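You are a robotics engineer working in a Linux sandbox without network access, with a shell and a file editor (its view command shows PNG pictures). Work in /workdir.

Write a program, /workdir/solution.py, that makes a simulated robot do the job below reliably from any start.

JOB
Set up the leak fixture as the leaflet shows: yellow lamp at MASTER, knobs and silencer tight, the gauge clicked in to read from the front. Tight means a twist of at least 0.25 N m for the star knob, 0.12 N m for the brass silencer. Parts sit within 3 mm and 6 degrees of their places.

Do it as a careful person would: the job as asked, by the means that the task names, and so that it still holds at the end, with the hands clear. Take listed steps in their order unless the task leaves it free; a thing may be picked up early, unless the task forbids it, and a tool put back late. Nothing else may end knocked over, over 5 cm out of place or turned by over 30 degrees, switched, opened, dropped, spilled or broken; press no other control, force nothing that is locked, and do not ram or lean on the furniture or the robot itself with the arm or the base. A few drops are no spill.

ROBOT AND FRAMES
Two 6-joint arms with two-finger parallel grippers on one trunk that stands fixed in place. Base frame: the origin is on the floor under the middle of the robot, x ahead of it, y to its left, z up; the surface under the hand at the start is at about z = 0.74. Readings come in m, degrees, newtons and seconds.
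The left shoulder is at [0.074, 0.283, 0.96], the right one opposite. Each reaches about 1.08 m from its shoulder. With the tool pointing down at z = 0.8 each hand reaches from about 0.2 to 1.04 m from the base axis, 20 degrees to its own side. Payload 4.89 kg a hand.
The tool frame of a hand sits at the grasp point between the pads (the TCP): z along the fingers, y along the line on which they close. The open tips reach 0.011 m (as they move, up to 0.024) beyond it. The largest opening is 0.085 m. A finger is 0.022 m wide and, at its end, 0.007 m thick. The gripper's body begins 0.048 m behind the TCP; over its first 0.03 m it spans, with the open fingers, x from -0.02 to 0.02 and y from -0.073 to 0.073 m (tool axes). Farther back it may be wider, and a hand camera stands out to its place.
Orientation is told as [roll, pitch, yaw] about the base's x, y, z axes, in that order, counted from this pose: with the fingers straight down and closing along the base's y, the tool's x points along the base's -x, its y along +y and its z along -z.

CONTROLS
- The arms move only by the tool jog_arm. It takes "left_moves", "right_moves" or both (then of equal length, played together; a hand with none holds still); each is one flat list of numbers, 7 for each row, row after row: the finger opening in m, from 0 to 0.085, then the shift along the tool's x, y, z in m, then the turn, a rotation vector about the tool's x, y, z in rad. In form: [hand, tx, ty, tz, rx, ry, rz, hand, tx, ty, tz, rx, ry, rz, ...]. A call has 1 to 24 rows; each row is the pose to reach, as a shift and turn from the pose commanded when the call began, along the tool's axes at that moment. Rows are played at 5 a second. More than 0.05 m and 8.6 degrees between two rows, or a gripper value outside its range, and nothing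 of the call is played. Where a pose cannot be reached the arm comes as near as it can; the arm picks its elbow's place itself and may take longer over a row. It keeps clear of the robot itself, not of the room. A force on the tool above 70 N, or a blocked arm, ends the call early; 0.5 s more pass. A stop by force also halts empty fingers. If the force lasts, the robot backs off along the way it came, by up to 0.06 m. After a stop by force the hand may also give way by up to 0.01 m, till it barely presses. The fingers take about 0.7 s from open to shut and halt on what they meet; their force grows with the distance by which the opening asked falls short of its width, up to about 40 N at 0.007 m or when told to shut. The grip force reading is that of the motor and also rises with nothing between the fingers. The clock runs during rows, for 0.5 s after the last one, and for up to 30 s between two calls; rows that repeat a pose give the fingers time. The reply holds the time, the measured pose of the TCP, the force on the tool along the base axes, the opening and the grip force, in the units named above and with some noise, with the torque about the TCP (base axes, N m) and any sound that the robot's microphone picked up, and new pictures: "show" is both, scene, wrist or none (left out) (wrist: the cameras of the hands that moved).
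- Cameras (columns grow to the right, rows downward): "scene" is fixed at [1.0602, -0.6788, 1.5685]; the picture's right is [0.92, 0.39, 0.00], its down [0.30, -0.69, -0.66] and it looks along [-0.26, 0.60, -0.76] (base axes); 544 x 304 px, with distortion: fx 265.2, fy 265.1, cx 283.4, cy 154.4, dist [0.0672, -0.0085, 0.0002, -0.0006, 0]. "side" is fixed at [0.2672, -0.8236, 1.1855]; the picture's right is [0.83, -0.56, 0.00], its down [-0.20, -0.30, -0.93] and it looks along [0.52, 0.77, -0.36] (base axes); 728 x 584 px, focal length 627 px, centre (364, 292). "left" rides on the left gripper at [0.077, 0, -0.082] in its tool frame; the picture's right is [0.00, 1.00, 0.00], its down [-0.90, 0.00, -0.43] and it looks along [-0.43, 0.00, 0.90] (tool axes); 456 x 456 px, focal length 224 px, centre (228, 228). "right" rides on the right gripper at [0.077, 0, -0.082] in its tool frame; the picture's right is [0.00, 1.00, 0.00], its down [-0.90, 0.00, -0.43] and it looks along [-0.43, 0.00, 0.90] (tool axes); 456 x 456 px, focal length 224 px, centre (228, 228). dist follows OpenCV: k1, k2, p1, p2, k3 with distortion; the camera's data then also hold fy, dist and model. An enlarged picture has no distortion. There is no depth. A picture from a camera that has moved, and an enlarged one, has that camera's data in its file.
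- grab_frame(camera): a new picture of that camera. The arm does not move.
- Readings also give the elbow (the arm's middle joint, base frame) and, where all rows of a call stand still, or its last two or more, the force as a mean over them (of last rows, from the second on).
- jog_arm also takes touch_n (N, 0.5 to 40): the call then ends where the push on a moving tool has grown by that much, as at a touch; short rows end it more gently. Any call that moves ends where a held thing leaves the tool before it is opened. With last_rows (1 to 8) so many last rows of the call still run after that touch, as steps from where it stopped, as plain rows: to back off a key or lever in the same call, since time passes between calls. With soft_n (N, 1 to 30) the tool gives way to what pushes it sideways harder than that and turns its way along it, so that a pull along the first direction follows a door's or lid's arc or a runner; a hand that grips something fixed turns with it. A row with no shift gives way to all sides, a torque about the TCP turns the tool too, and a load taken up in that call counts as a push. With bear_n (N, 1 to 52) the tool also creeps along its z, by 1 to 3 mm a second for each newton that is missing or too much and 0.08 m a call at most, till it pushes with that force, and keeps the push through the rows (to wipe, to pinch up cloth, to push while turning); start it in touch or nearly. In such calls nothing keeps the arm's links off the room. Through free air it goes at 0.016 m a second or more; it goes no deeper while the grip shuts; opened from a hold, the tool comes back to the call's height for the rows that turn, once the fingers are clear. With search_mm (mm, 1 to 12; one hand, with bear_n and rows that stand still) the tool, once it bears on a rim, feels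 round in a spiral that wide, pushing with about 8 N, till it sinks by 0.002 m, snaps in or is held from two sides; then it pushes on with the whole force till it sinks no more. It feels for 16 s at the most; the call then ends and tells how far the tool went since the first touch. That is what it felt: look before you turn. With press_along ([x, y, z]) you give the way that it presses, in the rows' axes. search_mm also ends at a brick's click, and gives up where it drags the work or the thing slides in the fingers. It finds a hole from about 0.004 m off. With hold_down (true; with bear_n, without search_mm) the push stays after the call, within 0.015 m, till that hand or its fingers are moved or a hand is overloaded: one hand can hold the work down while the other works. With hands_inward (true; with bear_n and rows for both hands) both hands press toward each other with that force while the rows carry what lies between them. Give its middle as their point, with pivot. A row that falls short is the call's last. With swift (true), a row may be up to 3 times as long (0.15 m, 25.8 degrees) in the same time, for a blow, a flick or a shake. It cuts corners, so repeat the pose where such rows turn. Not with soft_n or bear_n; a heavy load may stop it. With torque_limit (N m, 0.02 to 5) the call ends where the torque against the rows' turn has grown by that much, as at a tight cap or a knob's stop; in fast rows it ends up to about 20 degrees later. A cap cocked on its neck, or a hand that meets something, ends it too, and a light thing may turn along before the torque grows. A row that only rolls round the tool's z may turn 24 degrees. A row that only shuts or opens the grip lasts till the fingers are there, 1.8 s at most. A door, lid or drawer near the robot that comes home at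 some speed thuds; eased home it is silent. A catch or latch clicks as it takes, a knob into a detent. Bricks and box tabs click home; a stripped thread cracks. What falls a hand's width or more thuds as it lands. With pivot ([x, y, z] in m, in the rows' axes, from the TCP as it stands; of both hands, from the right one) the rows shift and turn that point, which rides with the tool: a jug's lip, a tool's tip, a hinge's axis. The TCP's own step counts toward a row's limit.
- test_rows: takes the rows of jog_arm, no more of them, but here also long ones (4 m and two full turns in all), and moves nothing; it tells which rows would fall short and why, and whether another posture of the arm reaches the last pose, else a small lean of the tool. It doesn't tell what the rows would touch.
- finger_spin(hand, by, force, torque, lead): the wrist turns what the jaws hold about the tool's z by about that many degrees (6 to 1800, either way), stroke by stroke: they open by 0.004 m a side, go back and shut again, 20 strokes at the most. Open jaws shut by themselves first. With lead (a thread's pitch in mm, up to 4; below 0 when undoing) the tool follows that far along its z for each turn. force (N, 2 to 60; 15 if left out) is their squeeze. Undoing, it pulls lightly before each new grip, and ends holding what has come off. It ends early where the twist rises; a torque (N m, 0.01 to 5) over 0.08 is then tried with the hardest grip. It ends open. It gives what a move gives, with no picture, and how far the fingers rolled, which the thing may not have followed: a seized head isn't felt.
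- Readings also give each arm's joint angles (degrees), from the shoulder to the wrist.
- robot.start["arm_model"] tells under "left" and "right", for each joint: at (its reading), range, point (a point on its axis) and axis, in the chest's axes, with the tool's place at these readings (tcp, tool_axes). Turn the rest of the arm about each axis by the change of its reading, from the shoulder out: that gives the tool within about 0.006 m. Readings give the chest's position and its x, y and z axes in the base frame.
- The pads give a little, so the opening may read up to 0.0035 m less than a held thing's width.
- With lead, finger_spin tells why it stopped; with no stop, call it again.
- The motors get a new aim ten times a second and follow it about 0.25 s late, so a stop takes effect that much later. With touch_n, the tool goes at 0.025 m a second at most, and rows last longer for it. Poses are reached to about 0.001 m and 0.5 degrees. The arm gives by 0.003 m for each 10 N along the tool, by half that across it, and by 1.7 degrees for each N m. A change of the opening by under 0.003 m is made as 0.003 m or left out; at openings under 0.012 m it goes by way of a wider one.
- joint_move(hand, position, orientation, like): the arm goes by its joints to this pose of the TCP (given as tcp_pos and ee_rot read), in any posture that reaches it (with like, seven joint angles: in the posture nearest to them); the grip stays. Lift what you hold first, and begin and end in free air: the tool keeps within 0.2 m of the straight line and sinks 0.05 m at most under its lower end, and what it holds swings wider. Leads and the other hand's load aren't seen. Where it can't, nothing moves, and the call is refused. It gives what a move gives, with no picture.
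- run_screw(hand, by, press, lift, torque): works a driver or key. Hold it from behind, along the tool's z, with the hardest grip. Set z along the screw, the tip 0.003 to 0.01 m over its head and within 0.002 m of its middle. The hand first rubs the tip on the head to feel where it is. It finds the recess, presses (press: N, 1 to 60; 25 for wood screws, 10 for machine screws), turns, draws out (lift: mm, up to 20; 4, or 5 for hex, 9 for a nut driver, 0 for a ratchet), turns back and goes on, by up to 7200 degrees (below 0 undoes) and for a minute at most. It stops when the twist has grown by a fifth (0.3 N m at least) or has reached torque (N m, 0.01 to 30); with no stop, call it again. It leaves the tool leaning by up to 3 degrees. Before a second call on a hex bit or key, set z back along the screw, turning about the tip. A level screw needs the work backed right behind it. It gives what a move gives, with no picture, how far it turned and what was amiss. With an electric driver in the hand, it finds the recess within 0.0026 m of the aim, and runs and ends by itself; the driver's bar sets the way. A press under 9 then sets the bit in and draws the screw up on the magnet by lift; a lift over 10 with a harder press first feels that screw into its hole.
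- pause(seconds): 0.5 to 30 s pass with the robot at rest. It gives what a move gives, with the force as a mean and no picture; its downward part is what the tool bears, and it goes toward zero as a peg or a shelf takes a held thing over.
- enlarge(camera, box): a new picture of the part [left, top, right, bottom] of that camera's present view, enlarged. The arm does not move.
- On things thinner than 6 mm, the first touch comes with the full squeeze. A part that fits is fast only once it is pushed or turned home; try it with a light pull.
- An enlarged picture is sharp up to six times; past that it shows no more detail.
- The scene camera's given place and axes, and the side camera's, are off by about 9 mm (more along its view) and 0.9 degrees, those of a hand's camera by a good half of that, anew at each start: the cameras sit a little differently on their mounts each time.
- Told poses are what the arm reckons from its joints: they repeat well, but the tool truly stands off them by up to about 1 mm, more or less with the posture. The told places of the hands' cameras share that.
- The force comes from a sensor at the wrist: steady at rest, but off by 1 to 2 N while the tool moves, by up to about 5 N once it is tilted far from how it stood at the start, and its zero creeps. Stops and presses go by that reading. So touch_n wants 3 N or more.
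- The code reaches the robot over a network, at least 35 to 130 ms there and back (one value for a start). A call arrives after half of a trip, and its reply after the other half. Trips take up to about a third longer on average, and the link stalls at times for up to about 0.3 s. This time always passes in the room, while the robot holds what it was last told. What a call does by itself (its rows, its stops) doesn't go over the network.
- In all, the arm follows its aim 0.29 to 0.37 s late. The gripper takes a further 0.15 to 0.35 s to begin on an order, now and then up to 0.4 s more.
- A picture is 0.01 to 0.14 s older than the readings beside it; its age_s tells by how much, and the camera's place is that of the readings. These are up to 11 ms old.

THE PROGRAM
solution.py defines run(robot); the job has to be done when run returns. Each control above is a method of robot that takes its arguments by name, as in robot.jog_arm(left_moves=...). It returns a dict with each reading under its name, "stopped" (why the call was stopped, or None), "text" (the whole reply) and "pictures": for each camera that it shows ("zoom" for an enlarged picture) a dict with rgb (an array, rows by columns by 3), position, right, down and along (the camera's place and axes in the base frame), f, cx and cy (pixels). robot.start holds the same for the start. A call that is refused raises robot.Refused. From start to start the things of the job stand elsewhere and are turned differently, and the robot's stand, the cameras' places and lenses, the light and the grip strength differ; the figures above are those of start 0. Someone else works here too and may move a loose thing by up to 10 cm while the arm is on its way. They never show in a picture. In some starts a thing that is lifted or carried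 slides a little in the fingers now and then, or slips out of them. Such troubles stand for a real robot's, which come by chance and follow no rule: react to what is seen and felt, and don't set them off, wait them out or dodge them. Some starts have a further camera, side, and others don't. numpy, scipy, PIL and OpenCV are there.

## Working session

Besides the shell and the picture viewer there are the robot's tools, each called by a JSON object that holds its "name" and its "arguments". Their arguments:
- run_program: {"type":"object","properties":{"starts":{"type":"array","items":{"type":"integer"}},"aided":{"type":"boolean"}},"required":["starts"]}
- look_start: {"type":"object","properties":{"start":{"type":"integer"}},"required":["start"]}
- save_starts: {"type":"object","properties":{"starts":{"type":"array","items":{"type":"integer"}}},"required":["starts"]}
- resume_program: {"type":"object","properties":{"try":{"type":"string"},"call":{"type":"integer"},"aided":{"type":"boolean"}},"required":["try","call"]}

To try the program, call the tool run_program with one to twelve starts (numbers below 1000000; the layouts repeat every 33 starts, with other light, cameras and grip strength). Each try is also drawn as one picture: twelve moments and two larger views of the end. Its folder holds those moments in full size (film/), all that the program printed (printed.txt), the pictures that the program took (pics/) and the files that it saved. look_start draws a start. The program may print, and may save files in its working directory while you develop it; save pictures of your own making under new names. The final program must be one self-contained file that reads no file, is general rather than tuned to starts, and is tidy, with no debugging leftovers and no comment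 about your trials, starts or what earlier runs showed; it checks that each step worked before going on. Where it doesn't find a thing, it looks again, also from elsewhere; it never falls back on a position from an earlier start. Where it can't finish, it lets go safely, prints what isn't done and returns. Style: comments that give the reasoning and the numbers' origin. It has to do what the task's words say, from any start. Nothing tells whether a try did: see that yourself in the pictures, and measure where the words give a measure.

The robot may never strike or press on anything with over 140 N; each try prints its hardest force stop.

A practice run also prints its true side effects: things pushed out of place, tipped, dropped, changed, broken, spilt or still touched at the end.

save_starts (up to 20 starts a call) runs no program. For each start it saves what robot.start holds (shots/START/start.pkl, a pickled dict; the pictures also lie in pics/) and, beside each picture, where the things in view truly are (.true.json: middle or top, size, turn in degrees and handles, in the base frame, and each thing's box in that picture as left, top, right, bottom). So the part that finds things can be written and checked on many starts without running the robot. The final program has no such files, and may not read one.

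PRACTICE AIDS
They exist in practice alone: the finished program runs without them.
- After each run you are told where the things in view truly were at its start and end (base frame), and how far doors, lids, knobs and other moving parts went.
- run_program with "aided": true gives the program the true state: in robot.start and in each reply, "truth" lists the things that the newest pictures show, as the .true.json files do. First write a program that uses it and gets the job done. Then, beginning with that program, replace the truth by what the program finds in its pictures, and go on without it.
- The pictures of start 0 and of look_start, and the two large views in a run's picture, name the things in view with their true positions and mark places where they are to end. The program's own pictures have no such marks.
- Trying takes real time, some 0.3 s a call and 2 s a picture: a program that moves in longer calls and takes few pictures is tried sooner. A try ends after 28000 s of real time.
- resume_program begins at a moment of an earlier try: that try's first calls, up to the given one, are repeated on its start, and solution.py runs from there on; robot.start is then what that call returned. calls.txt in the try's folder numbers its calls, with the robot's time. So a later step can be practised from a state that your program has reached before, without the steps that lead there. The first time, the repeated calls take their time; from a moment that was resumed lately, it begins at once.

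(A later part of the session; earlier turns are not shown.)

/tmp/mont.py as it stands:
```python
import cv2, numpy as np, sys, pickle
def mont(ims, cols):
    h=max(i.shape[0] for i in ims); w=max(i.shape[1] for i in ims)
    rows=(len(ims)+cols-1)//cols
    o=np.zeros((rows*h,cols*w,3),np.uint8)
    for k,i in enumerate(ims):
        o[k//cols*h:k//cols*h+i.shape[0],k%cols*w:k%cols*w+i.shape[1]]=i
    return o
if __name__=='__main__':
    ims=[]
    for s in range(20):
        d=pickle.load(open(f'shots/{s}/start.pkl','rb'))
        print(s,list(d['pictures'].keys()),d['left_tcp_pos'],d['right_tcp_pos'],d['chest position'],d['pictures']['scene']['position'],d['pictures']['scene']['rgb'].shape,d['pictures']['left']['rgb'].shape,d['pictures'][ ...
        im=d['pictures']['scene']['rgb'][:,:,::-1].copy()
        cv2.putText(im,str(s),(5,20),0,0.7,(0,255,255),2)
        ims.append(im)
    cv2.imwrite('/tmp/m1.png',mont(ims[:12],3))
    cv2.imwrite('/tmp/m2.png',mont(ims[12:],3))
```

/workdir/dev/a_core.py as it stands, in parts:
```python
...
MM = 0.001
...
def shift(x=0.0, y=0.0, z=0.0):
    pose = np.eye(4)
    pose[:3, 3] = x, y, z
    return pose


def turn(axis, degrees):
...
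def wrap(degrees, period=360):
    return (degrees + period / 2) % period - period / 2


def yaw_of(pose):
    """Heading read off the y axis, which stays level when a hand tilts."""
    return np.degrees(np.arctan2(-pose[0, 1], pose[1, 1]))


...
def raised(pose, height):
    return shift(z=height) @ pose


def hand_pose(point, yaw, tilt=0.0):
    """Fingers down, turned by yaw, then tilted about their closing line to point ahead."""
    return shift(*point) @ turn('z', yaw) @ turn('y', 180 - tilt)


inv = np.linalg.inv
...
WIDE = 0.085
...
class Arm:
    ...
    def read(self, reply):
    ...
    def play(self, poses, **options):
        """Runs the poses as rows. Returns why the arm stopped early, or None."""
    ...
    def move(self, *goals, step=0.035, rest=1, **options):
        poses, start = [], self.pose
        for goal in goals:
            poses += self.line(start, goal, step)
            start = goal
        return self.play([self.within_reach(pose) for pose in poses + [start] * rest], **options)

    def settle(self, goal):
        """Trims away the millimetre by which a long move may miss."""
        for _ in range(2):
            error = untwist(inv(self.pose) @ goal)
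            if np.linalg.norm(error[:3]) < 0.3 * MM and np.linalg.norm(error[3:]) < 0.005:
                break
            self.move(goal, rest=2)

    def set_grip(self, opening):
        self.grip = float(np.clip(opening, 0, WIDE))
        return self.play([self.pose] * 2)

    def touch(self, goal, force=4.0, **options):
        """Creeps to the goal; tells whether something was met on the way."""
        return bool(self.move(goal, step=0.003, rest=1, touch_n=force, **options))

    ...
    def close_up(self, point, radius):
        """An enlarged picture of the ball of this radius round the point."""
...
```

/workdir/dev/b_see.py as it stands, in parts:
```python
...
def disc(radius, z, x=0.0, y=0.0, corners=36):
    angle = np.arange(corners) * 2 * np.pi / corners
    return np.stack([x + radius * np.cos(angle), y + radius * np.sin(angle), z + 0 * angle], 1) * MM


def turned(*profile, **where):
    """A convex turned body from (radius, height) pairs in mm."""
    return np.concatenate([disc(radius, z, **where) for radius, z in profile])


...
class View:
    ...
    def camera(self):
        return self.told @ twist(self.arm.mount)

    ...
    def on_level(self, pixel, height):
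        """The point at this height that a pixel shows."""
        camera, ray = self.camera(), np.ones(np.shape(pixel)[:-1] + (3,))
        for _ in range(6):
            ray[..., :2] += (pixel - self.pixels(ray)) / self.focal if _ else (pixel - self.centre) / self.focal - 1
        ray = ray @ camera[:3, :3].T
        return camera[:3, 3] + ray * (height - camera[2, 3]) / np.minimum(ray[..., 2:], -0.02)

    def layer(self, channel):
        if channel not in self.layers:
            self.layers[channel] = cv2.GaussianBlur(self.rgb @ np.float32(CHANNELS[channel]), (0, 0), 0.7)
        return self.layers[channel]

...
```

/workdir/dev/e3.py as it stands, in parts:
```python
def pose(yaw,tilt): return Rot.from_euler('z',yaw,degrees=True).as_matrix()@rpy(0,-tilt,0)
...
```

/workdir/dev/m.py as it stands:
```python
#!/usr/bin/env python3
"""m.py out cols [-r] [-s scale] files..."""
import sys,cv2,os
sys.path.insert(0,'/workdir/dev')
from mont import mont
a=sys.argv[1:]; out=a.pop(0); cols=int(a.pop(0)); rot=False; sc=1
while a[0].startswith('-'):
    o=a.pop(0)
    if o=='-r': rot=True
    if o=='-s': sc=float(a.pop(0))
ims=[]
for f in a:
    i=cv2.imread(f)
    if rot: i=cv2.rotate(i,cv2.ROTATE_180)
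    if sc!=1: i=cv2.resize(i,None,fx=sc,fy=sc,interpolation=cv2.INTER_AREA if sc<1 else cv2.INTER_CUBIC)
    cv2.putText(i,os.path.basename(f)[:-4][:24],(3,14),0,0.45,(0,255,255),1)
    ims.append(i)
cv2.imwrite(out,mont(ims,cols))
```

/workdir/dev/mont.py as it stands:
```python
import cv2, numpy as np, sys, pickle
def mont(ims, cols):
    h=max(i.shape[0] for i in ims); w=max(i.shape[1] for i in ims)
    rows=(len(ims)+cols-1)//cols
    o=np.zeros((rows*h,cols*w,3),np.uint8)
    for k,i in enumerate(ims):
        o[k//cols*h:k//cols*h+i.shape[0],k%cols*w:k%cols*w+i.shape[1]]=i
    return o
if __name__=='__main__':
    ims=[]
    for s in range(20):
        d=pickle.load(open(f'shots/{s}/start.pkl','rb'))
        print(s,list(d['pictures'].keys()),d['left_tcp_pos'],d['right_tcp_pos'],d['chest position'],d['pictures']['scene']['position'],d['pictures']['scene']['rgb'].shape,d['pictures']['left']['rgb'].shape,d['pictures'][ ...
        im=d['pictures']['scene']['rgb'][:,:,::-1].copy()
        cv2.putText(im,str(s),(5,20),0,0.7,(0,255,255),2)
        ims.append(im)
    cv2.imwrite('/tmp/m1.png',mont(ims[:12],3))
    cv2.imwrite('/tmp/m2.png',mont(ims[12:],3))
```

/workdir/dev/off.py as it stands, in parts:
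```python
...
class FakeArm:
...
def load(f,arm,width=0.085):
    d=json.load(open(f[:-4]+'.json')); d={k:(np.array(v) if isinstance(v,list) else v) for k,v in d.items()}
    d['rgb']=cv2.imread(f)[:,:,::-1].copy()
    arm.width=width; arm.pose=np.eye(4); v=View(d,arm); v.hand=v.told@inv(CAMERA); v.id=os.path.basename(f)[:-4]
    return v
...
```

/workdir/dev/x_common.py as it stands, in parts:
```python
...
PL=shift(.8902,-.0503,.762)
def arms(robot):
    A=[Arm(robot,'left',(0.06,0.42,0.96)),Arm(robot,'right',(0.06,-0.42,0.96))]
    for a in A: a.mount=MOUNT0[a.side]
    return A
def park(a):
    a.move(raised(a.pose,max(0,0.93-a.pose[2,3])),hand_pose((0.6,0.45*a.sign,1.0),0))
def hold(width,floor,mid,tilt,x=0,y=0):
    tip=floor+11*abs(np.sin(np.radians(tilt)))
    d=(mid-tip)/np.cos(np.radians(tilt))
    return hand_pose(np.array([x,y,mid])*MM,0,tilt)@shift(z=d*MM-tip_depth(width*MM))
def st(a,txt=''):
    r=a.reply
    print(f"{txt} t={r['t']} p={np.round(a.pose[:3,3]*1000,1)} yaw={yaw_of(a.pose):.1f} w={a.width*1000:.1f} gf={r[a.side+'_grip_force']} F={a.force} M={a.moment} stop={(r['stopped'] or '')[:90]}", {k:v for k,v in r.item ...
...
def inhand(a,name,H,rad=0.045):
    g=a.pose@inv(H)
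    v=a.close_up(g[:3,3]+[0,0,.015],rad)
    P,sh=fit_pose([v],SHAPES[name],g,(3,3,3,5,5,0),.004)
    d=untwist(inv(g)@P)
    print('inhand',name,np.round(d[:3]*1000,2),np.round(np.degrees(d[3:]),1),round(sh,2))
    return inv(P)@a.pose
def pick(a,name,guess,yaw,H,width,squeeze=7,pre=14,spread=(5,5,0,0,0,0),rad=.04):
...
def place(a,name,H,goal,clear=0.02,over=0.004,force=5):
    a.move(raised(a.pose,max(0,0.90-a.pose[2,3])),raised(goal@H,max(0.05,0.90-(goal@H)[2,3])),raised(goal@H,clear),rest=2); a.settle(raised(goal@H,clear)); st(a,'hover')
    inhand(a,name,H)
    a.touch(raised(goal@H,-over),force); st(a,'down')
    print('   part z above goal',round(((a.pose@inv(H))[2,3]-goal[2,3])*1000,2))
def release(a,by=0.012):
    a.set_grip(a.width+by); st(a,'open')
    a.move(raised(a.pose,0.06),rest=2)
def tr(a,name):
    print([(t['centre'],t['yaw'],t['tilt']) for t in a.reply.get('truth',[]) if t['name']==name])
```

{"name": "resume_program", "arguments": {"try": "010_start0", "call": 176, "aided": true}}

```text
start 0: the program ran to its end; ended at 452 s after 29 calls; force stops 0; side effects: none; picture: runs/011_start0/film.png
truly, at the start (base frame, m): nylon nest middle [0.688, 0.089, 0.755], turned -48.0 degrees; seal ring middle [0.62, -0.272, 0.754], turned -68.0 degrees; master marker lamp middle [0.791, -0.125, 0.753], turned 44.0 degrees; test bell middle [0.682, 0.253, 0.758], turned 165.0 degrees; nylon nest middle [0.809, 0.134, 0.755], turned 166.0 degrees; seal ring middle [0.654, -0.356, 0.754], turned -68.0 degrees; marker lamp middle [0.779, -0.019, 0.753], turned -91.0 degrees; test bell middle [0.94, 0.416, 0.758], turned 127.0 degrees; clamp bar middle [0.609, -0.088, 0.747], turned -157.0 degrees; star knob middle [0.927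, -0.342, 0.752], turned -75.0 degrees; star knob middle [0.962, -0.419, 0.752], turned -118.0 degrees; pressure gauge middle [0.809, 0.294, 0.767], turned -39.0 degrees; brass silencer middle [0.91, 0.185, 0.751], turned 162.0 degrees; seal rest middle [0.637, -0.314, 0.746], turned -68.0 degrees; fittings holder middle [0.8, 0.268, 0.75], turned -109.0 degrees
truly, at the end (base frame, m): nylon nest middle [0.89, -0.094, 0.77], turned -103.0 degrees; seal ring middle [0.89, -0.094, 0.776], turned 179.0 degrees; master marker lamp middle [0.891, -0.006, 0.787], turned 71.0 degrees; test bell middle [0.89, -0.004, 0.797], turned -155.0 degrees; nylon nest middle [0.89, -0.005, 0.77], turned -154.0 degrees; seal ring middle [0.89, -0.005, 0.776], turned -154.0 degrees; marker lamp middle [0.891, -0.095, 0.787], turned -154.0 degrees; test bell middle [0.89, -0.094, 0.797], turned 72.0 degrees; clamp bar middle [0.89, -0.05, 0.822], turned -90.0 degrees; star knob middle [0.89, -0.162, 0.841], turned 41.0 degrees; star knob middle [0.962, -0.419, 0.752], turned -118.0 degrees; pressure gauge middle [0.809, 0.294, 0.767], turned -39.0 degrees; brass silencer middle [0.91, 0.185, 0.751], turned 162.0 degrees; leaflet middle [1.137, -0.023, 0.873], turned -89.0 degrees; seal rest middle [0.637, -0.314, 0.746], turned -68.0 degrees; fittings holder middle [0.8, 0.268, 0.75], turned -109.0 degrees
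_force', 'left_mean force', 'left_moment', 'left_width', 'left_grip_force', 'left_joint angles', 'left_elbow', 'right_tcp_pos', 'right_ee_rot', 'right_contact_force', 'right_mean force', 'right_moment', 'right_width', 'right_grip_force', 'right_joint angles', 'right_elbow', 'chest position', 'chest axes', 'fingers rolled', 'strokes', 'truth', 'pictures']
[([0.89, -0.162, 0.842], -90.0, 0), ([0.962, -0.419, 0.752], -118.0, 0)]
[{'name': 'star knob', 'centre': [0.89, -0.162, 0.842], 'size': [0.037, 0.037, 0.024], 'yaw': -90.0, 'tilt': 0, 'foot_top_z': [0.83, 0.854]}, {'name': 'star knob', 'centre': [0.962, -0.419, 0.752], 'size': [0.037, 0.037, 0.024], 'yaw': -118.0, 'tilt': 0, 'foot_top_z': [0.74, 0.764]}]
t: 450.8
left_tcp_pos: [0.5987, 0.4497, 0.9999]
left_ee_rot: [0.0, 0.2, 0.0]
left_contact_force: [0.1, 0.4, 0.0]
left_mean force: [0.13, 0.47, -0.16]
left_moment: [-0.06, 0.01, 0.0]
left_width: 0.0696
left_grip_force: 0.0
left_joint angles: [-17.5, 7.7, 0.0, 103.1, 110.6, 90.1, -17.4]
left_elbow: [0.1159, 0.4298, 1.3811]
right_tcp_pos: [0.8903, -0.1615, 0.863]
right_ee_rot: [0.4, 0.7, -3.2]
right_contact_force: [0.2, 0.3, 0.5]
right_mean force: [0.12, 0.12, 0.31]
right_moment: [-0.05, 0.02, 0.03]
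right_width: 0.0545
right_grip_force: 0.0
right_joint angles: [8.3, 61.5, 0.0, 36.9, 97.8, 89.5, 11.4]
right_elbow: [0.4279, -0.359, 1.1629]
chest position: [0.0, -0.0001, 0.9601]
chest axes: [[1.0, 0.0, 0.0], [0.0, 1.0, 0.0], [0.0, 0.0, 1.0]]
fingers rolled: 216.0
strokes: 4
stopped: the twist at the wrist rose to the torque asked for
spun t=450.8 p=[ 890.3 -161.5  863. ] yaw=-3.2 w=54.5 gf=0.0 F=[0.12 0.12 0.31] M=[-0.05  0.02  0.03] stop=the twist at the wrist rose to the torque asked for {}
['stopped', 'text', 't', 'left_tcp_pos', 'left_ee_rot', 'left_contact_force', 'left_mean force', 'left_moment', 'left_width', 'left_grip_force', 'left_joint angles', 'left_elbow', 'right_tcp_pos', 'right_ee_rot', 'right_contact_force', 'right_mean force', 'right_moment', 'right_width', 'right_grip_force', 'right_joint angles', 'right_elbow', 'chest position', 'chest axes', 'fingers rolled', 'strokes', 'truth', 'pictures']
[([0.89, -0.162, 0.841], 41.0, 0), ([0.962, -0.419, 0.752], -118.0, 0)]
[{'name': 'star knob', 'centre': [0.89, -0.162, 0.841], 'size': [0.037, 0.037, 0.024], 'yaw': 41.0, 'tilt': 0, 'foot_top_z': [0.829, 0.853]}, {'name': 'star knob', 'centre': [0.962, -0.419, 0.752], 'size': [0.037, 0.037, 0.024], 'yaw': -118.0, 'tilt': 0, 'foot_top_z': [0.74, 0.764]}]
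```

```bash
cd /workdir; grep -v "^left_\|^chest\|^\['stopped\|_elbow\|joint ang" runs/011_start0/printed.txt | cut -c1-200; tail -30 runs/011_start0/calls.txt; python3 dev/m.py /tmp/a.png 4 -s 1 $(ls runs/011_start0/pics/*zoom.png | tail -8)
```

```text
located knob [ 925.82 -341.05  740.  ] 14.6 0.37
at grasp t=296.1 p=[ 925.2 -340.9  771.2] yaw=14.6 w=47.6 gf=0.1 F=[0.1 0.  0.3] M=[0.   0.03 0.03] stop= {}
closed t=297.6 p=[ 925.2 -340.8  771.4] yaw=14.6 w=36.8 gf=39.2 F=[ 0.   -0.08  0.71] M=[0.04 0.   0.03] stop= {}
lifted t=299.4 p=[ 925.6 -340.8  821. ] yaw=14.6 w=36.8 gf=38.9 F=[-0.05 -0.32 -0.03] M=[0.08 0.04 0.02] stop= {}
inhand knob [-3.95 -0.87  4.09] [-1.   0.5  0. ] 0.46
hover t=307.1 p=[ 889.6 -162.1  874.9] yaw=0.0 w=36.8 gf=38.9 F=[-0.03 -0.23  0.34] M=[ 0.04 -0.03  0.04] stop= {}
inhand knob [-3.74 -0.7   4.02] [-1.3  0.6 -0. ] 0.46
down t=308.8 p=[ 889.2 -161.3  866.5] yaw=0.1 w=36.8 gf=39.1 F=[ 0.3 -0.2  1. ] M=[0.06 0.05 0.04] stop=stopped in row 5 (right hand): the force on the tool changed by as much as was asked; the  {}
   part z above goal 6.3
inhand knob [-3.73 -0.65  3.92] [-0.6  0.2 -0. ] 0.5
t: 365.0
right_tcp_pos: [0.8899, -0.1615, 0.8653]
right_ee_rot: [0.2, 0.3, 0.2]
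right_contact_force: [0.1, -0.1, 0.0]
right_mean force: [0.3, 0.03, 0.13]
right_moment: [0.03, 0.0, 0.03]
right_width: 0.0545
right_grip_force: 0.0
fingers rolled: 720.0
strokes: 6
spun t=365.0 p=[ 889.9 -161.5  865.3] yaw=0.2 w=54.5 gf=0.0 F=[0.3  0.03 0.13] M=[0.03 0.   0.03] stop= {}
[([0.89, -0.162, 0.844], -89.0, 0), ([0.962, -0.419, 0.752], -118.0, 0)]
[{'name': 'star knob', 'centre': [0.89, -0.162, 0.844], 'size': [0.037, 0.037, 0.024], 'yaw': -89.0, 'tilt': 0, 'foot_top_z': [0.832, 0.856]}, {'name': 'star knob', 'centre': [0.962, -0.419, 0.752], '
t: 421.8
right_tcp_pos: [0.8902, -0.1616, 0.8637]
right_ee_rot: [0.4, 0.7, 0.2]
right_contact_force: [0.2, 0.0, 0.8]
right_mean force: [0.35, -0.12, 0.65]
right_moment: [0.01, 0.03, 0.02]
right_width: 0.0545
right_grip_force: 0.2
fingers rolled: 720.0
strokes: 6
spun t=421.8 p=[ 890.2 -161.6  863.7] yaw=0.2 w=54.5 gf=0.2 F=[ 0.35 -0.12  0.65] M=[0.01 0.03 0.02] stop= {}
[([0.89, -0.162, 0.842], -90.0, 0), ([0.962, -0.419, 0.752], -118.0, 0)]
[{'name': 'star knob', 'centre': [0.89, -0.162, 0.842], 'size': [0.037, 0.037, 0.024], 'yaw': -90.0, 'tilt': 0, 'foot_top_z': [0.83, 0.854]}, {'name': 'star knob', 'centre': [0.962, -0.419, 0.752], 's
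t: 450.8
right_tcp_pos: [0.8903, -0.1615, 0.863]
right_ee_rot: [0.4, 0.7, -3.2]
right_contact_force: [0.2, 0.3, 0.5]
right_mean force: [0.12, 0.12, 0.31]
right_moment: [-0.05, 0.02, 0.03]
right_width: 0.0545
right_grip_force: 0.0
fingers rolled: 216.0
strokes: 4
stopped: the twist at the wrist rose to the torque asked for
spun t=450.8 p=[ 890.3 -161.5  863. ] yaw=-3.2 w=54.5 gf=0.0 F=[0.12 0.12 0.31] M=[-0.05  0.02  0.03] stop=the twist at the wrist rose to the torque asked for {}
[([0.89, -0.162, 0.841], 41.0, 0), ([0.962, -0.419, 0.752], -118.0, 0)]
[{'name': 'star knob', 'centre': [0.89, -0.162, 0.841], 'size': [0.037, 0.037, 0.024], 'yaw': 41.0, 'tilt': 0, 'foot_top_z': [0.829, 0.853]}, {'name': 'star knob', 'centre': [0.962, -0.419, 0.752], 's
176 284.4 s grab_frame
177 284.4 s grab_frame
178 284.5 s grab_frame
179 288.5 s jog_arm
180 288.5 s enlarge
181 290.1 s jog_arm
182 291.4 s jog_arm
183 292.8 s jog_arm
184 296.1 s jog_arm
185 297.6 s jog_arm
186 299.4 s jog_arm
187 299.4 s enlarge
188 302.4 s jog_arm
189 302.5 s enlarge
190 304.4 s jog_arm
191 305.8 s jog_arm
192 307.1 s jog_arm
193 307.1 s enlarge
194 308.8 s jog_arm
195 308.8 s enlarge
196 365.0 s finger_spin
197 365.1 s enlarge
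198 365.1 s grab_frame
199 421.8 s finger_spin
200 421.8 s enlarge
201 421.9 s grab_frame
202 450.8 s finger_spin
203 450.8 s enlarge
204 450.9 s grab_frame
205 452.2 s jog_arm
```

View /tmp/a.png

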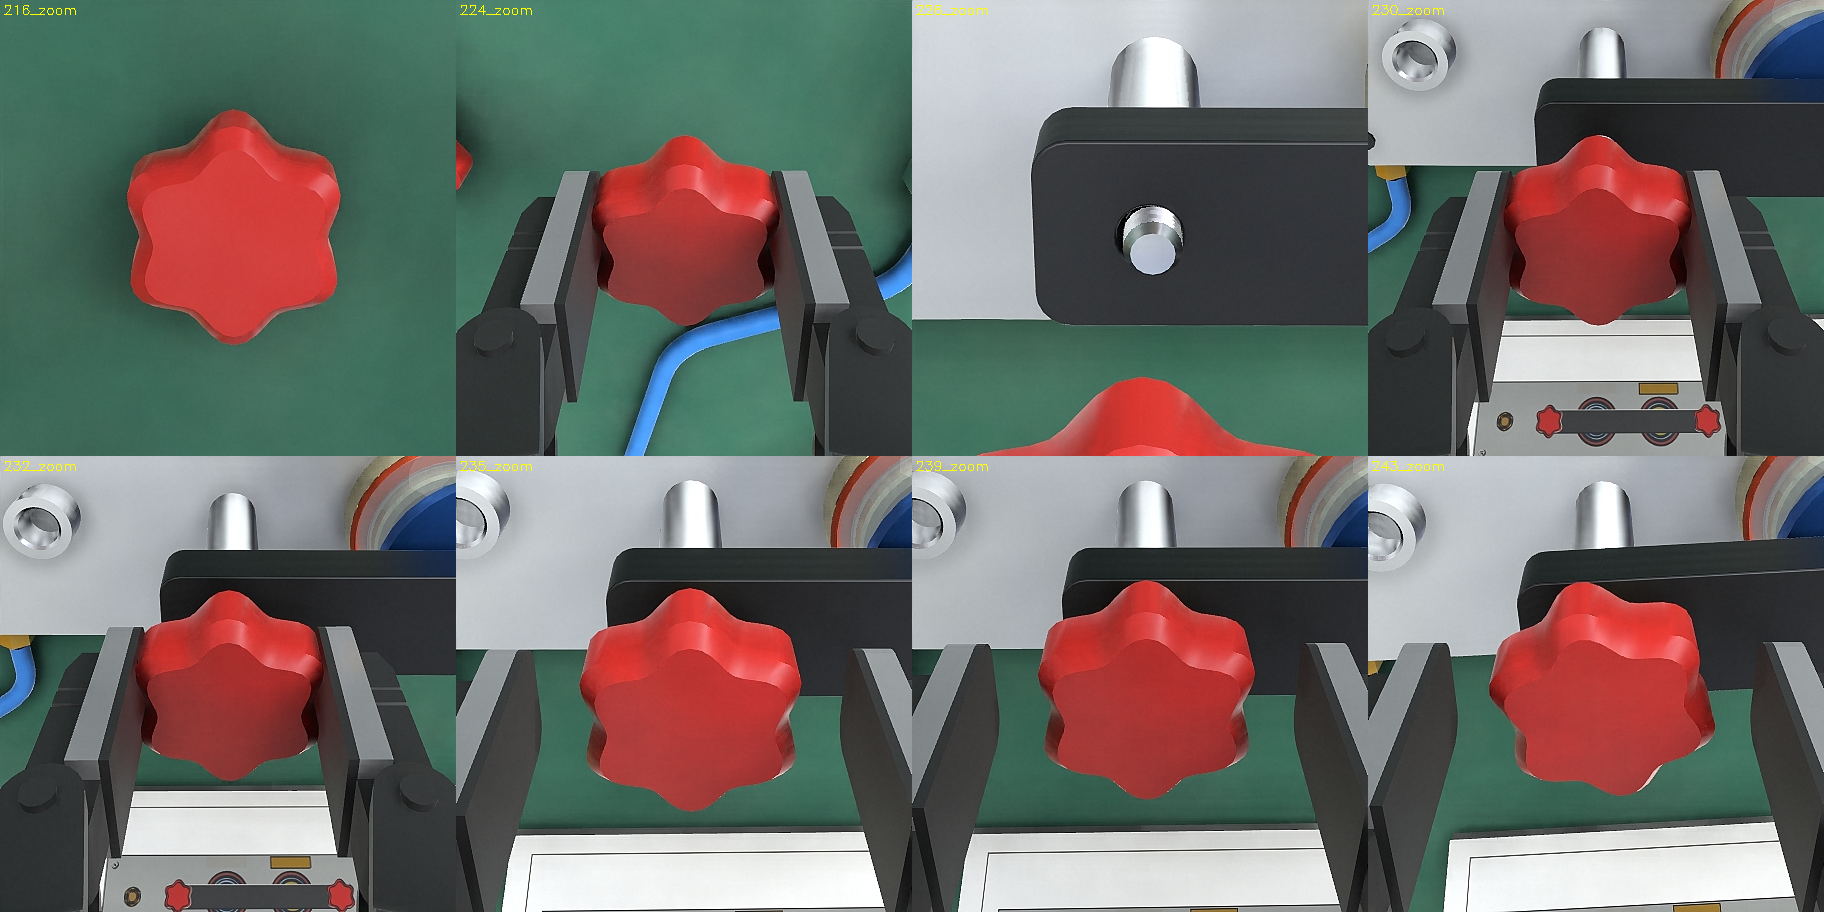

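```bash
cd /workdir/dev; python3 - <<'EOF'
exec(open('off.py').read())
M={'right':np.array([0.06,-3.1,4.65,-3.56,8.94,-0.45])*MM}
a=FakeArm('right',M['right'])
def star(R,r,ch,z0=10,z1=24,top=2.5):
    lob=[turned((r,z0),(r,z1-ch),(r-top,z1),x=x,y=y,corners=16) for x,y,_ in disc(R,0,corners=6)/MM]
    return lob
v=load('/workdir/runs/011_start0/pics/216_zoom.png',a)
# radial outline of the red blob mapped to z=0.761
red=v.layer('red'); 
import numpy as np
m=(red>40).astype(np.uint8)
n,lab,stt,cen=cv2.connectedComponentsWithStats(m); k=1+np.argmax(stt[1:,4])
c=cv2.findContours((lab==k).astype(np.uint8),0,1)[0][0][:,0]+.5
for z in (.750,.757,.761,.764):
    P=v.on_level(c.astype(float),z)[:,:2]-[.927,-.342]
    r=np.hypot(*P.T)*1000; t=np.degrees(np.arctan2(P[:,1],P[:,0]))
    print(z,[round(r[np.argmin(abs(wrap(t-a_)))],1) for a_ in range(15,375,15)])
print(v.camera()[:3,3])
EOF
cat > x4.py <<'EOF'
def snd(a): 
    t=[l for l in a.reply['text'].split('\n') if not l.startswith(('left_','right_','chest','t:'))]
    if t: print('    ',t)
def strokes(a,axis,H,mid,span,width,pitch,goal_t):
    # axis: pose of part (upright); H hold
    tot=0; z=0
    for k in range(20):
        y0=mid+span/2
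        fast=tot<800
        step=20 if fast else 8
        n=int(np.ceil(span/step))
        a.grip=(width-5)*MM
        P=lambda y,z:axis@shift(z=z)@turn('z',y)@H
        poses=[P(y0,z)]*2+[P(y0-span*t,z-pitch*MM*span*t/360) for t in np.arange(1,n+1)/n]
        s=a.play(poses,torque_limit=0.25,**({'swift':True} if fast else {}))
        d=y0-yaw_of(a.pose@inv(H)); tot+=d; z-=pitch*MM*d/360
        st(a,f'stroke {k} tot {tot:.0f}'); snd(a)
        if s:
            for j in range(6):
                y=yaw_of(a.pose@inv(H))
                a.play([P(y-1.5,z),P(y-3,z),P(y-3,z),P(y-3,z)]); st(a,'creep'); snd(a)
                if abs(a.moment[2])>goal_t: break
            a.set_grip((width+10)*MM); st(a,'open')
            return
        y=yaw_of(a.pose@inv(H))
        a.grip=(width+9)*MM
        n=int(np.ceil(span/22))
        a.play([P(y,z)]*2+[P(y+(y0-y)*t,z) for t in np.arange(1,n+1)/n]+[P(y0,z)],swift=True); st(a,'   back')
def run(robot):
    L,R=arms(robot)
    H=hold(37,9,17,20)
    R.grip=.05
    g=shift(.927,-.342,.74)@turn('z',15)
    R.move(raised(R.pose,.04),raised(g@H,.11),raised(g@H,.03)); R.settle(raised(g@H,.03)); R.touch(g@H); R.set_grip(.030); st(R,'closed')
    goal=PL@shift(0,-112*MM,.067)
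    G=goal@turn('z',17+60)@H
    R.move(raised(R.pose,.13),raised(G,.04),raised(G,.015)); R.settle(raised(G,.015)); R.touch(G,4); st(R,'on stud')
    ax=goal.copy(); ax[2,3]=(R.pose@inv(H))[2,3]; print(ax[2,3])
    strokes(R,ax,H,17,120,37,1.25,0.4)
    R.move(raised(R.pose,.06)); park(R)
    print([t for t in R.robot.grab_frame(camera='side').get('truth') if t['name']=='star knob'])
    H=pick(L,'gauge',shift(.809,.294,.746),-39,hold(42,23,32,0),42,squeeze=9); inhand(L,'gauge',H)
    goal=PL@shift(0,175*MM,.022)@turn('z',-90)
    L.move(raised(L.pose,.06),raised(goal@H,.06),rest=2); L.close_up(goal[:3,3],.04)
    place(L,'gauge',H,goal,clear=.01,over=.02); inhand(L,'gauge',H); snd(L)
    for f in (10,18,26,34):
        L.play([L.pose]*6,bear_n=f); st(L,f'bear {f}'); snd(L); print('   base',(L.pose@inv(H))[2,3])
        if 'click' in L.reply['text']: break
    L.move(L.pose,rest=2); st(L)
    L.touch(raised(L.pose,.006),6); st(L,'pull'); snd(L); L.move(raised(L.pose,-.001))
    L.move(shift(*goal[:3,3])@turn('z',8)@shift(*-goal[:3,3])@L.pose,rest=3); st(L,'swivel')
    release(L); L.close_up(goal[:3,3]+[0,0,.02],.04); tr(L,'pressure gauge')
    L.grip=WIDE
    for y in (0,-90):
        L.move(hand_pose((.91,.20,.87),y,10),rest=2); L.close_up((.91,.185,.75),.04)
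EOF
./mk x4.py
```

```text
0.75 [np.float64(25.1), np.float64(22.0), np.float64(20.7), np.float64(23.0), np.float64(21.7), np.float64(17.9), np.float64(18.0), np.float64(19.4), np.float64(19.8), np.float64(17.7), np.float64(15.9), np.float64(17.8), np.float64(19.8), np.float64(17.8), np.float64(15.4), np.float64(17.4), np.float64(19.8), np.float64(19.4), np.float64(18.0), np.float64(17.9), np.float64(21.7), np.float64(23.2), np.float64(20.6), np.float64(21.9)]
0.757 [np.float64(21.7), np.float64(19.1), np.float64(17.4), np.float64(19.5), np.float64(20.8), np.float64(18.1), np.float64(16.4), np.float64(18.6), np.float64(19.9), np.float64(20.0), np.float64(17.6), np.float64(19.2), np.float64(21.8), np.float64(19.2), np.float64(17.4), np.float64(19.9), np.float64(20.1), np.float64(18.9), np.float64(16.5), np.float64(18.1), np.float64(20.8), np.float64(19.6), np.float64(17.4), np.float64(19.1)]
0.761 [np.float64(19.7), np.float64(17.7), np.float64(15.5), np.float64(17.4), np.float64(19.8), np.float64(18.1), np.float64(16.1), np.float64(17.6), np.float64(20.0), np.float64(21.1), np.float64(18.9), np.float64(20.0), np.float64(22.9), np.float64(20.1), np.float64(18.8), np.float64(21.1), np.float64(20.2), np.float64(17.9), np.float64(16.4), np.float64(18.2), np.float64(19.9), np.float64(17.6), np.float64(15.7), np.float64(17.5)]
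0.764 [np.float64(18.2), np.float64(16.4), np.float64(14.3), np.float64(15.7), np.float64(18.6), np.float64(18.1), np.float64(16.3), np.float64(17.0), np.float64(20.1), np.float64(21.6), np.float64(19.9), np.float64(20.6), np.float64(23.7), np.float64(20.6), np.float64(19.7), np.float64(21.7), np.float64(20.2), np.float64(17.1), np.float64(16.5), np.float64(18.2), np.float64(18.8), np.float64(15.9), np.float64(14.5), np.float64(16.4)]
[ 0.85220652 -0.36303832  0.95776942]
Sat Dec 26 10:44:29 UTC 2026
```

{"name": "resume_program", "arguments": {"try": "010_start0", "call": 176, "aided": true}}

```text
start 0: the program ran to its end; ended at 443 s after 76 calls; force stops 0; side effects: none; picture: runs/012_start0/film.png
truly, at the start (base frame, m): nylon nest middle [0.688, 0.089, 0.755], turned -48.0 degrees; seal ring middle [0.62, -0.272, 0.754], turned -68.0 degrees; master marker lamp middle [0.791, -0.125, 0.753], turned 44.0 degrees; test bell middle [0.682, 0.253, 0.758], turned 165.0 degrees; nylon nest middle [0.809, 0.134, 0.755], turned 166.0 degrees; seal ring middle [0.654, -0.356, 0.754], turned -68.0 degrees; marker lamp middle [0.779, -0.019, 0.753], turned -91.0 degrees; test bell middle [0.94, 0.416, 0.758], turned 127.0 degrees; clamp bar middle [0.609, -0.088, 0.747], turned -157.0 degrees; star knob middle [0.927, -0.342, 0.752], turned -75.0 degrees; star knob middle [0.962, -0.419, 0.752], turned -118.0 degrees; pressure gauge middle [0.809, 0.294, 0.767], turned -39.0 degrees; brass silencer middle [0.91, 0.185, 0.751], turned 162.0 degrees; seal rest middle [0.637, -0.314, 0.746], turned -68.0 degrees; fittings holder middle [0.8, 0.268, 0.75], turned -109.0 degrees
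truly, at the end (base frame, m): nylon nest middle [0.89, -0.094, 0.77], turned -103.0 degrees; seal ring middle [0.89, -0.094, 0.776], turned 179.0 degrees; master marker lamp middle [0.891, -0.006, 0.787], turned 71.0 degrees; test bell middle [0.89, -0.004, 0.797], turned -155.0 degrees; nylon nest middle [0.89, -0.005, 0.77], turned -154.0 degrees; seal ring middle [0.89, -0.005, 0.776], turned -154.0 degrees; marker lamp middle [0.891, -0.095, 0.787], turned -154.0 degrees; test bell middle [0.89, -0.094, 0.797], turned 72.0 degrees; clamp bar middle [0.89, -0.05, 0.822], turned -90.0 degrees; star knob middle [0.89, -0.162, 0.841], turned 130.0 degrees; star knob middle [0.962, -0.419, 0.752], turned -118.0 degrees; pressure gauge middle [0.89, 0.125, 0.791], turned -84.0 degrees; brass silencer middle [0.91, 0.185, 0.751], turned 162.0 degrees; fittings holder middle [0.8, 0.268, 0.75], turned -109.0 degrees; seal rest middle [0.637, -0.314, 0.746], turned -68.0 degrees; leaflet middle [1.137, -0.023, 0.873], turned -89.0 degrees
sp t=404.8 p=[809.7 293.8 791.4] yaw=-39.0 w=55.6 gf=0.0 F=[0.3 0.3 0.4] M=[-0.03  0.06  0.04] stop= {}
closed t=406.5 p=[809.7 293.7 791.4] yaw=-39.0 w=42.0 gf=31.9 F=[0.06 0.42 0.45] M=[-0.02  0.03  0.02] stop= {}
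lifted t=408.3 p=[809.6 293.8 841.6] yaw=-39.0 w=42.0 gf=31.7 F=[-0.24  0.28 -0.26] M=[-0.07  0.   -0.01] stop= {}
inhand gauge [0.06 0.59 0.42] [ 0.7 -0.5 -0. ] 1.0
hover t=416.0 p=[891.4 124.  839.4] yaw=-90.0 w=42.0 gf=32.3 F=[ 0.08  0.47 -0.22] M=[-0.09  0.03  0.03] stop= {}
inhand gauge [-0.11  0.62  0.46] [ 0.7 -0.6  0. ] 1.0
down t=418.1 p=[890.2 124.7 827.1] yaw=-90.0 w=42.0 gf=31.8 F=[-1.6 -0.5 -1.1] M=[-0.01  0.05  0.01] stop=stopped in row 7 (left hand): the force on the tool changed by as much as was asked; the c {}
   part z above goal -2.3
inhand gauge [-0.16  0.26  0.73] [ 0.7 -0.5 -0. ] 1.0
     ["left joints allow a turn about the tool's z of: [90.0, -250.0]", "stopped in row 7 (left hand): the force on the tool changed by as much as was asked; the commanded pose now lies on the row's line, as far along as the tool got"]
bear 10 t=420.1 p=[890.1 124.3 816.4] yaw=-90.0 w=42.0 gf=32.0 F=[-1.41 -0.06  5.74] M=[0.05 0.18 0.  ] stop= {}
     ["left joints allow a turn about the tool's z of: [90.0, -250.0]"]
   base 0.7709995580738822
bear 18 t=422.0 p=[890.1 124.2 816.2] yaw=-90.0 w=42.0 gf=32.0 F=[-3.62  0.71 16.06] M=[0.03 0.21 0.01] stop= {}
     ["left joints allow a turn about the tool's z of: [90.0, -250.0]"]
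   base 0.7707992038307956
bear 26 t=423.9 p=[890.1 124.2 815.5] yaw=-90.0 w=42.0 gf=32.0 F=[-8.11  1.11 23.65] M=[0.07 0.27 0.02] stop= {'heard': 'snap'}
     ["left joints allow a turn about the tool's z of: [90.0, -250.0]", 'heard: snap']
   base 0.7700992038307956
bear 34 t=426.6 p=[890.1 123.6 808.3] yaw=-90.0 w=41.6 gf=38.0 F=[-11.31   1.96  27.94] M=[-0.02  0.31  0.  ] stop= {}
     ["left joints allow a turn about the tool's z of: [90.0, -250.0]"]
   base 0.7628991261859596
 t=427.9 p=[890.1 123.6 808.3] yaw=-90.0 w=41.6 gf=38.1 F=[-11.94   2.3   29.26] M=[0.01 0.27 0.  ] stop= {}
pull t=429.4 p=[890.1 123.6 808.3] yaw=-90.0 w=41.6 gf=38.0 F=[-9.4  1.7 19.2] M=[-0.04  0.16  0.  ] stop= {}
     ["left joints allow a turn about the tool's z of: [90.0, -250.0]"]
swivel t=432.3 p=[890.4 124.  807.7] yaw=-82.4 w=41.6 gf=38.0 F=[-9.39  1.9  20.56] M=[ 0.05  0.2  -0.06] stop= {}
open t=434.7 p=[890.3 124.  807.7] yaw=-82.4 w=54.0 gf=0.1 F=[0.24 0.3  0.62] M=[-0.02  0.07  0.  ] stop= {}
[([0.89, 0.125, 0.791], -84.0, 0)]
```

```bash
cd /workdir; grep -v "joints allow a turn about the tool's z of: [^a-z]*$" runs/012_start0/printed.txt | cut -c1-330 | head -70; python3 dev/m.py /tmp/a.png 4 -s 1 $(ls runs/012_start0/pics/*zoom.png | tail -8)
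```

```text
closed t=293.1 p=[ 921.6 -343.8  774.9] yaw=15.1 w=36.8 gf=30.9 F=[ 0.51 -0.3  -0.15] M=[0.06 0.09 0.05] stop= {}
on stud t=301.1 p=[ 888.9 -167.   870.1] yaw=76.9 w=36.8 gf=31.4 F=[-0.8  2.2  1.2] M=[0.02 0.03 0.04] stop=stopped in row 5 (right hand): the force on the tool changed by as much as was asked; the  {}
0.8359577322355448
stroke 0 tot 120 t=303.8 p=[ 886.  -157.8  869.6] yaw=-42.7 w=36.8 gf=20.9 F=[ 0.6  4.  -1.4] M=[0.27 0.02 0.07] stop= {}
   back t=306.8 p=[ 888.6 -169.8  869.5] yaw=76.9 w=45.6 gf=0.0 F=[ 0.  -0.3  0.3] M=[-0.01  0.03  0.  ] stop= {}
stroke 1 tot 240 t=309.2 p=[ 884.4 -156.3  869.4] yaw=-42.9 w=36.8 gf=19.5 F=[-1.7  2.5 -0.8] M=[0.22 0.14 0.06] stop= {}
   back t=311.8 p=[ 889.4 -170.5  869.8] yaw=77.1 w=45.6 gf=0.0 F=[-0.3 -0.4  0.5] M=[0.01 0.01 0.  ] stop= {}
stroke 2 tot 359 t=314.2 p=[ 884.8 -156.6  869.2] yaw=-42.9 w=36.8 gf=19.5 F=[-4.5  1.3 -0.7] M=[0.16 0.1  0.  ] stop= {}
   back t=316.7 p=[ 889.8 -169.2  868.5] yaw=76.9 w=45.6 gf=0.2 F=[-0.3 -0.5  0.4] M=[ 0.02 -0.02  0.  ] stop= {}
stroke 3 tot 479 t=319.1 p=[ 884.7 -156.8  868.4] yaw=-43.0 w=36.8 gf=19.4 F=[-2.6  4.  -0.6] M=[0.01 0.23 0.02] stop= {}
   back t=321.6 p=[ 890.  -170.1  868.3] yaw=76.9 w=45.6 gf=0.0 F=[ 0.3 -0.5 -0.1] M=[0.04 0.06 0.02] stop= {}
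stroke 4 tot 600 t=324.1 p=[ 885.1 -156.7  868.7] yaw=-43.3 w=36.8 gf=19.5 F=[-0.6  3.7 -0.6] M=[0.04 0.11 0.04] stop= {}
   back t=326.6 p=[ 888.9 -170.   867.5] yaw=77.4 w=45.6 gf=0.1 F=[-0.1 -0.1  0.3] M=[-0.02  0.01  0.02] stop= {}
stroke 5 tot 720 t=329.0 p=[ 884.8 -156.5  867.4] yaw=-42.9 w=36.8 gf=19.6 F=[-4.8  1.  -0.3] M=[0.16 0.18 0.02] stop= {}
   back t=331.5 p=[ 889.7 -169.9  867.7] yaw=76.8 w=46.3 gf=0.0 F=[-0.1 -0.3  0.8] M=[-0.02  0.02  0.01] stop= {}
stroke 6 tot 840 t=333.9 p=[ 885.3 -157.1  867.7] yaw=-43.1 w=36.8 gf=19.4 F=[-0.5  2.6 -0.8] M=[0.05 0.08 0.04] stop= {}
   back t=336.5 p=[ 889.4 -169.1  866.9] yaw=77.0 w=46.3 gf=0.0 F=[ 0.1 -0.5 -0.1] M=[0.04 0.04 0.03] stop= {}
stroke 7 tot 960 t=340.6 p=[ 884.7 -156.9  867.1] yaw=-43.1 w=36.4 gf=18.2 F=[-0.1  3.8 -0.5] M=[0.19 0.13 0.06] stop= {}
   back t=343.1 p=[ 890.  -169.7  866.6] yaw=77.0 w=46.3 gf=0.1 F=[ 0.2 -0.6  0.4] M=[0.06 0.05 0.02] stop= {}
stroke 8 tot 1080 t=347.3 p=[ 884.9 -156.6  866.4] yaw=-42.9 w=36.4 gf=18.8 F=[ 0.4  4.5 -0.5] M=[0.06 0.14 0.06] stop= {}
   back t=349.8 p=[ 888.4 -169.6  867. ] yaw=77.2 w=46.3 gf=0.1 F=[-0.1 -0.2  0.2] M=[-0.01  0.01  0.03] stop= {}
stroke 9 tot 1200 t=353.9 p=[ 884.7 -156.5  866.3] yaw=-43.1 w=36.0 gf=17.9 F=[-4.5  2.2  1.8] M=[0.24 0.1  0.02] stop= {}
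   back t=356.5 p=[ 890.2 -169.2  865.6] yaw=77.0 w=46.1 gf=0.0 F=[ 0.3 -0.6  0.7] M=[0.02 0.07 0.02] stop= {}
stroke 10 tot 1320 t=360.6 p=[ 884.6 -156.5  865.6] yaw=-43.2 w=35.6 gf=19.2 F=[-1.4  4.2 -0.8] M=[0.24 0.15 0.06] stop= {}
   back t=363.1 p=[ 889.8 -170.5  865.7] yaw=77.1 w=46.1 gf=0.1 F=[ 0.3 -0.2  0.1] M=[0.01 0.06 0.03] stop= {}
stroke 11 tot 1440 t=367.3 p=[ 885.2 -157.2  864.6] yaw=-43.3 w=36.4 gf=19.2 F=[ 0.2  4.6 -0.4] M=[0.12 0.12 0.04] stop= {}
   back t=369.8 p=[ 888.8 -169.4  865.5] yaw=77.0 w=46.3 gf=0.0 F=[-0.2 -0.5  0.4] M=[0.04 0.   0.01] stop= {}
stroke 12 tot 1560 t=374.1 p=[ 885.7 -157.5  864.6] yaw=-43.0 w=36.0 gf=18.4 F=[-1.6  2.9 -0.8] M=[0.1  0.03 0.06] stop= {}
   back t=376.6 p=[ 889.4 -168.9  864.6] yaw=77.1 w=46.1 gf=0.1 F=[ 0.2 -0.2  0.1] M=[-0.01  0.05  0.02] stop= {}
stroke 13 tot 1626 t=380.0 p=[ 883.8 -162.7  864.7] yaw=11.7 w=35.6 gf=18.5 F=[-0.3  0.5 -0.7] M=[ 0.16  0.07 -0.03] stop=stopped in row 11 (right hand): the torque grew by the amount asked; the commanded pose is {}
     ["right joints allow a turn about the tool's z of: [180.0, -170.0]", 'stopped in row 11 (right hand): the torque grew by the amount asked; the commanded pose is now the measured one']
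creep t=381.5 p=[ 883.8 -162.5  864.7] yaw=9.2 w=35.6 gf=19.1 F=[-0.74  2.48 -0.5 ] M=[0.09 0.08 0.11] stop= {}
creep t=383.1 p=[ 883.7 -162.2  864.7] yaw=6.6 w=35.6 gf=19.0 F=[-1.33  4.5  -0.18] M=[0.32 0.14 0.14] stop= {}
creep t=384.6 p=[ 883.8 -161.9  864.5] yaw=3.5 w=35.6 gf=19.0 F=[-2.33  5.09  1.7 ] M=[0.28 0.17 0.17] stop= {}
creep t=386.1 p=[ 883.7 -161.5  864.5] yaw=0.6 w=35.6 gf=19.0 F=[-2.17  5.27  1.71] M=[0.27 0.19 0.19] stop= {}
creep t=387.7 p=[ 883.6 -161.3  864.4] yaw=-2.2 w=35.6 gf=19.1 F=[0.14 8.93 1.16] M=[0.32 0.16 0.24] stop= {}
creep t=389.2 p=[ 883.7 -161.1  864.4] yaw=-5.1 w=35.6 gf=18.5 F=[-0.66 11.1  -0.69] M=[0.18 0.09 0.28] stop= {}
open t=391.6 p=[ 883.7 -161.   864.4] yaw=-5.1 w=46.8 gf=0.1 F=[ 0.84  0.2  -0.82] M=[0.08 0.08 0.01] stop= {}
[{'name': 'star knob', 'centre': [0.89, -0.162, 0.841], 'size': [0.037, 0.037, 0.024], 'yaw': 130.0, 'tilt': 0, 'foot_top_z': [0.829, 0.853]}, {'name': 'star knob', 'centre': [0.962, -0.419, 0.752], 'size': [0.037, 0.037, 0.024], 'yaw': -118.0, 'tilt': 0, 'foot_top_z': [0.74, 0.764]}]
located gauge [809.46 293.62 746.  ] -39.0 1.0
at grasp t=404.8 p=[809.7 293.8 791.4] yaw=-39.0 w=55.6 gf=0.0 F=[0.3 0.3 0.4] M=[-0.03  0.06  0.04] stop= {}
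closed t=406.5 p=[809.7 293.7 791.4] yaw=-39.0 w=42.0 gf=31.9 F=[0.06 0.42 0.45] M=[-0.02  0.03  0.02] stop= {}
lifted t=408.3 p=[809.6 293.8 841.6] yaw=-39.0 w=42.0 gf=31.7 F=[-0.24  0.28 -0.26] M=[-0.07  0.   -0.01] stop= {}
inhand gauge [0.06 0.59 0.42] [ 0.7 -0.5 -0. ] 1.0
hover t=416.0 p=[891.4 124.  839.4] yaw=-90.0 w=42.0 gf=32.3 F=[ 0.08  0.47 -0.22] M=[-0.09  0.03  0.03] stop= {}
inhand gauge [-0.11  0.62  0.46] [ 0.7 -0.6  0. ] 1.0
down t=418.1 p=[890.2 124.7 827.1] yaw=-90.0 w=42.0 gf=31.8 F=[-1.6 -0.5 -1.1] M=[-0.01  0.05  0.01] stop=stopped in row 7 (left hand): the force on the tool changed by as much as was asked; the c {}
   part z above goal -2.3
inhand gauge [-0.16  0.26  0.73] [ 0.7 -0.5 -0. ] 1.0
     ["left joints allow a turn about the tool's z of: [90.0, -250.0]", "stopped in row 7 (left hand): the force on the tool changed by as much as was asked; the commanded pose now lies on the row's line, as far along as the tool got"]
bear 10 t=420.1 p=[890.1 124.3 816.4] yaw=-90.0 w=42.0 gf=32.0 F=[-1.41 -0.06  5.74] M=[0.05 0.18 0.  ] stop= {}
   base 0.7709995580738822
bear 18 t=422.0 p=[890.1 124.2 816.2] yaw=-90.0 w=42.0 gf=32.0 F=[-3.62  0.71 16.06] M=[0.03 0.21 0.01] stop= {}
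   base 0.7707992038307956
bear 26 t=423.9 p=[890.1 124.2 815.5] yaw=-90.0 w=42.0 gf=32.0 F=[-8.11  1.11 23.65] M=[0.07 0.27 0.02] stop= {'heard': 'snap'}
     ["left joints allow a turn about the tool's z of: [90.0, -250.0]", 'heard: snap']
   base 0.7700992038307956
bear 34 t=426.6 p=[890.1 123.6 808.3] yaw=-90.0 w=41.6 gf=38.0 F=[-11.31   1.96  27.94] M=[-0.02  0.31  0.  ] stop= {}
   base 0.7628991261859596
 t=427.9 p=[890.1 123.6 808.3] yaw=-90.0 w=41.6 gf=38.1 F=[-11.94   2.3   29.26] M=[0.01 0.27 0.  ] stop= {}
pull t=429.4 p=[890.1 123.6 808.3] yaw=-90.0 w=41.6 gf=38.0 F=[-9.4  1.7 19.2] M=[-0.04  0.16  0.  ] stop= {}
swivel t=432.3 p=[890.4 124.  807.7] yaw=-82.4 w=41.6 gf=38.0 F=[-9.39  1.9  20.56] M=[ 0.05  0.2  -0.06] stop= {}
open t=434.7 p=[890.3 124.  807.7] yaw=-82.4 w=54.0 gf=0.1 F=[0.24 0.3  0.62] M=[-0.02  0.07  0.  ] stop= {}
[([0.89, 0.125, 0.791], -84.0, 0)]
```

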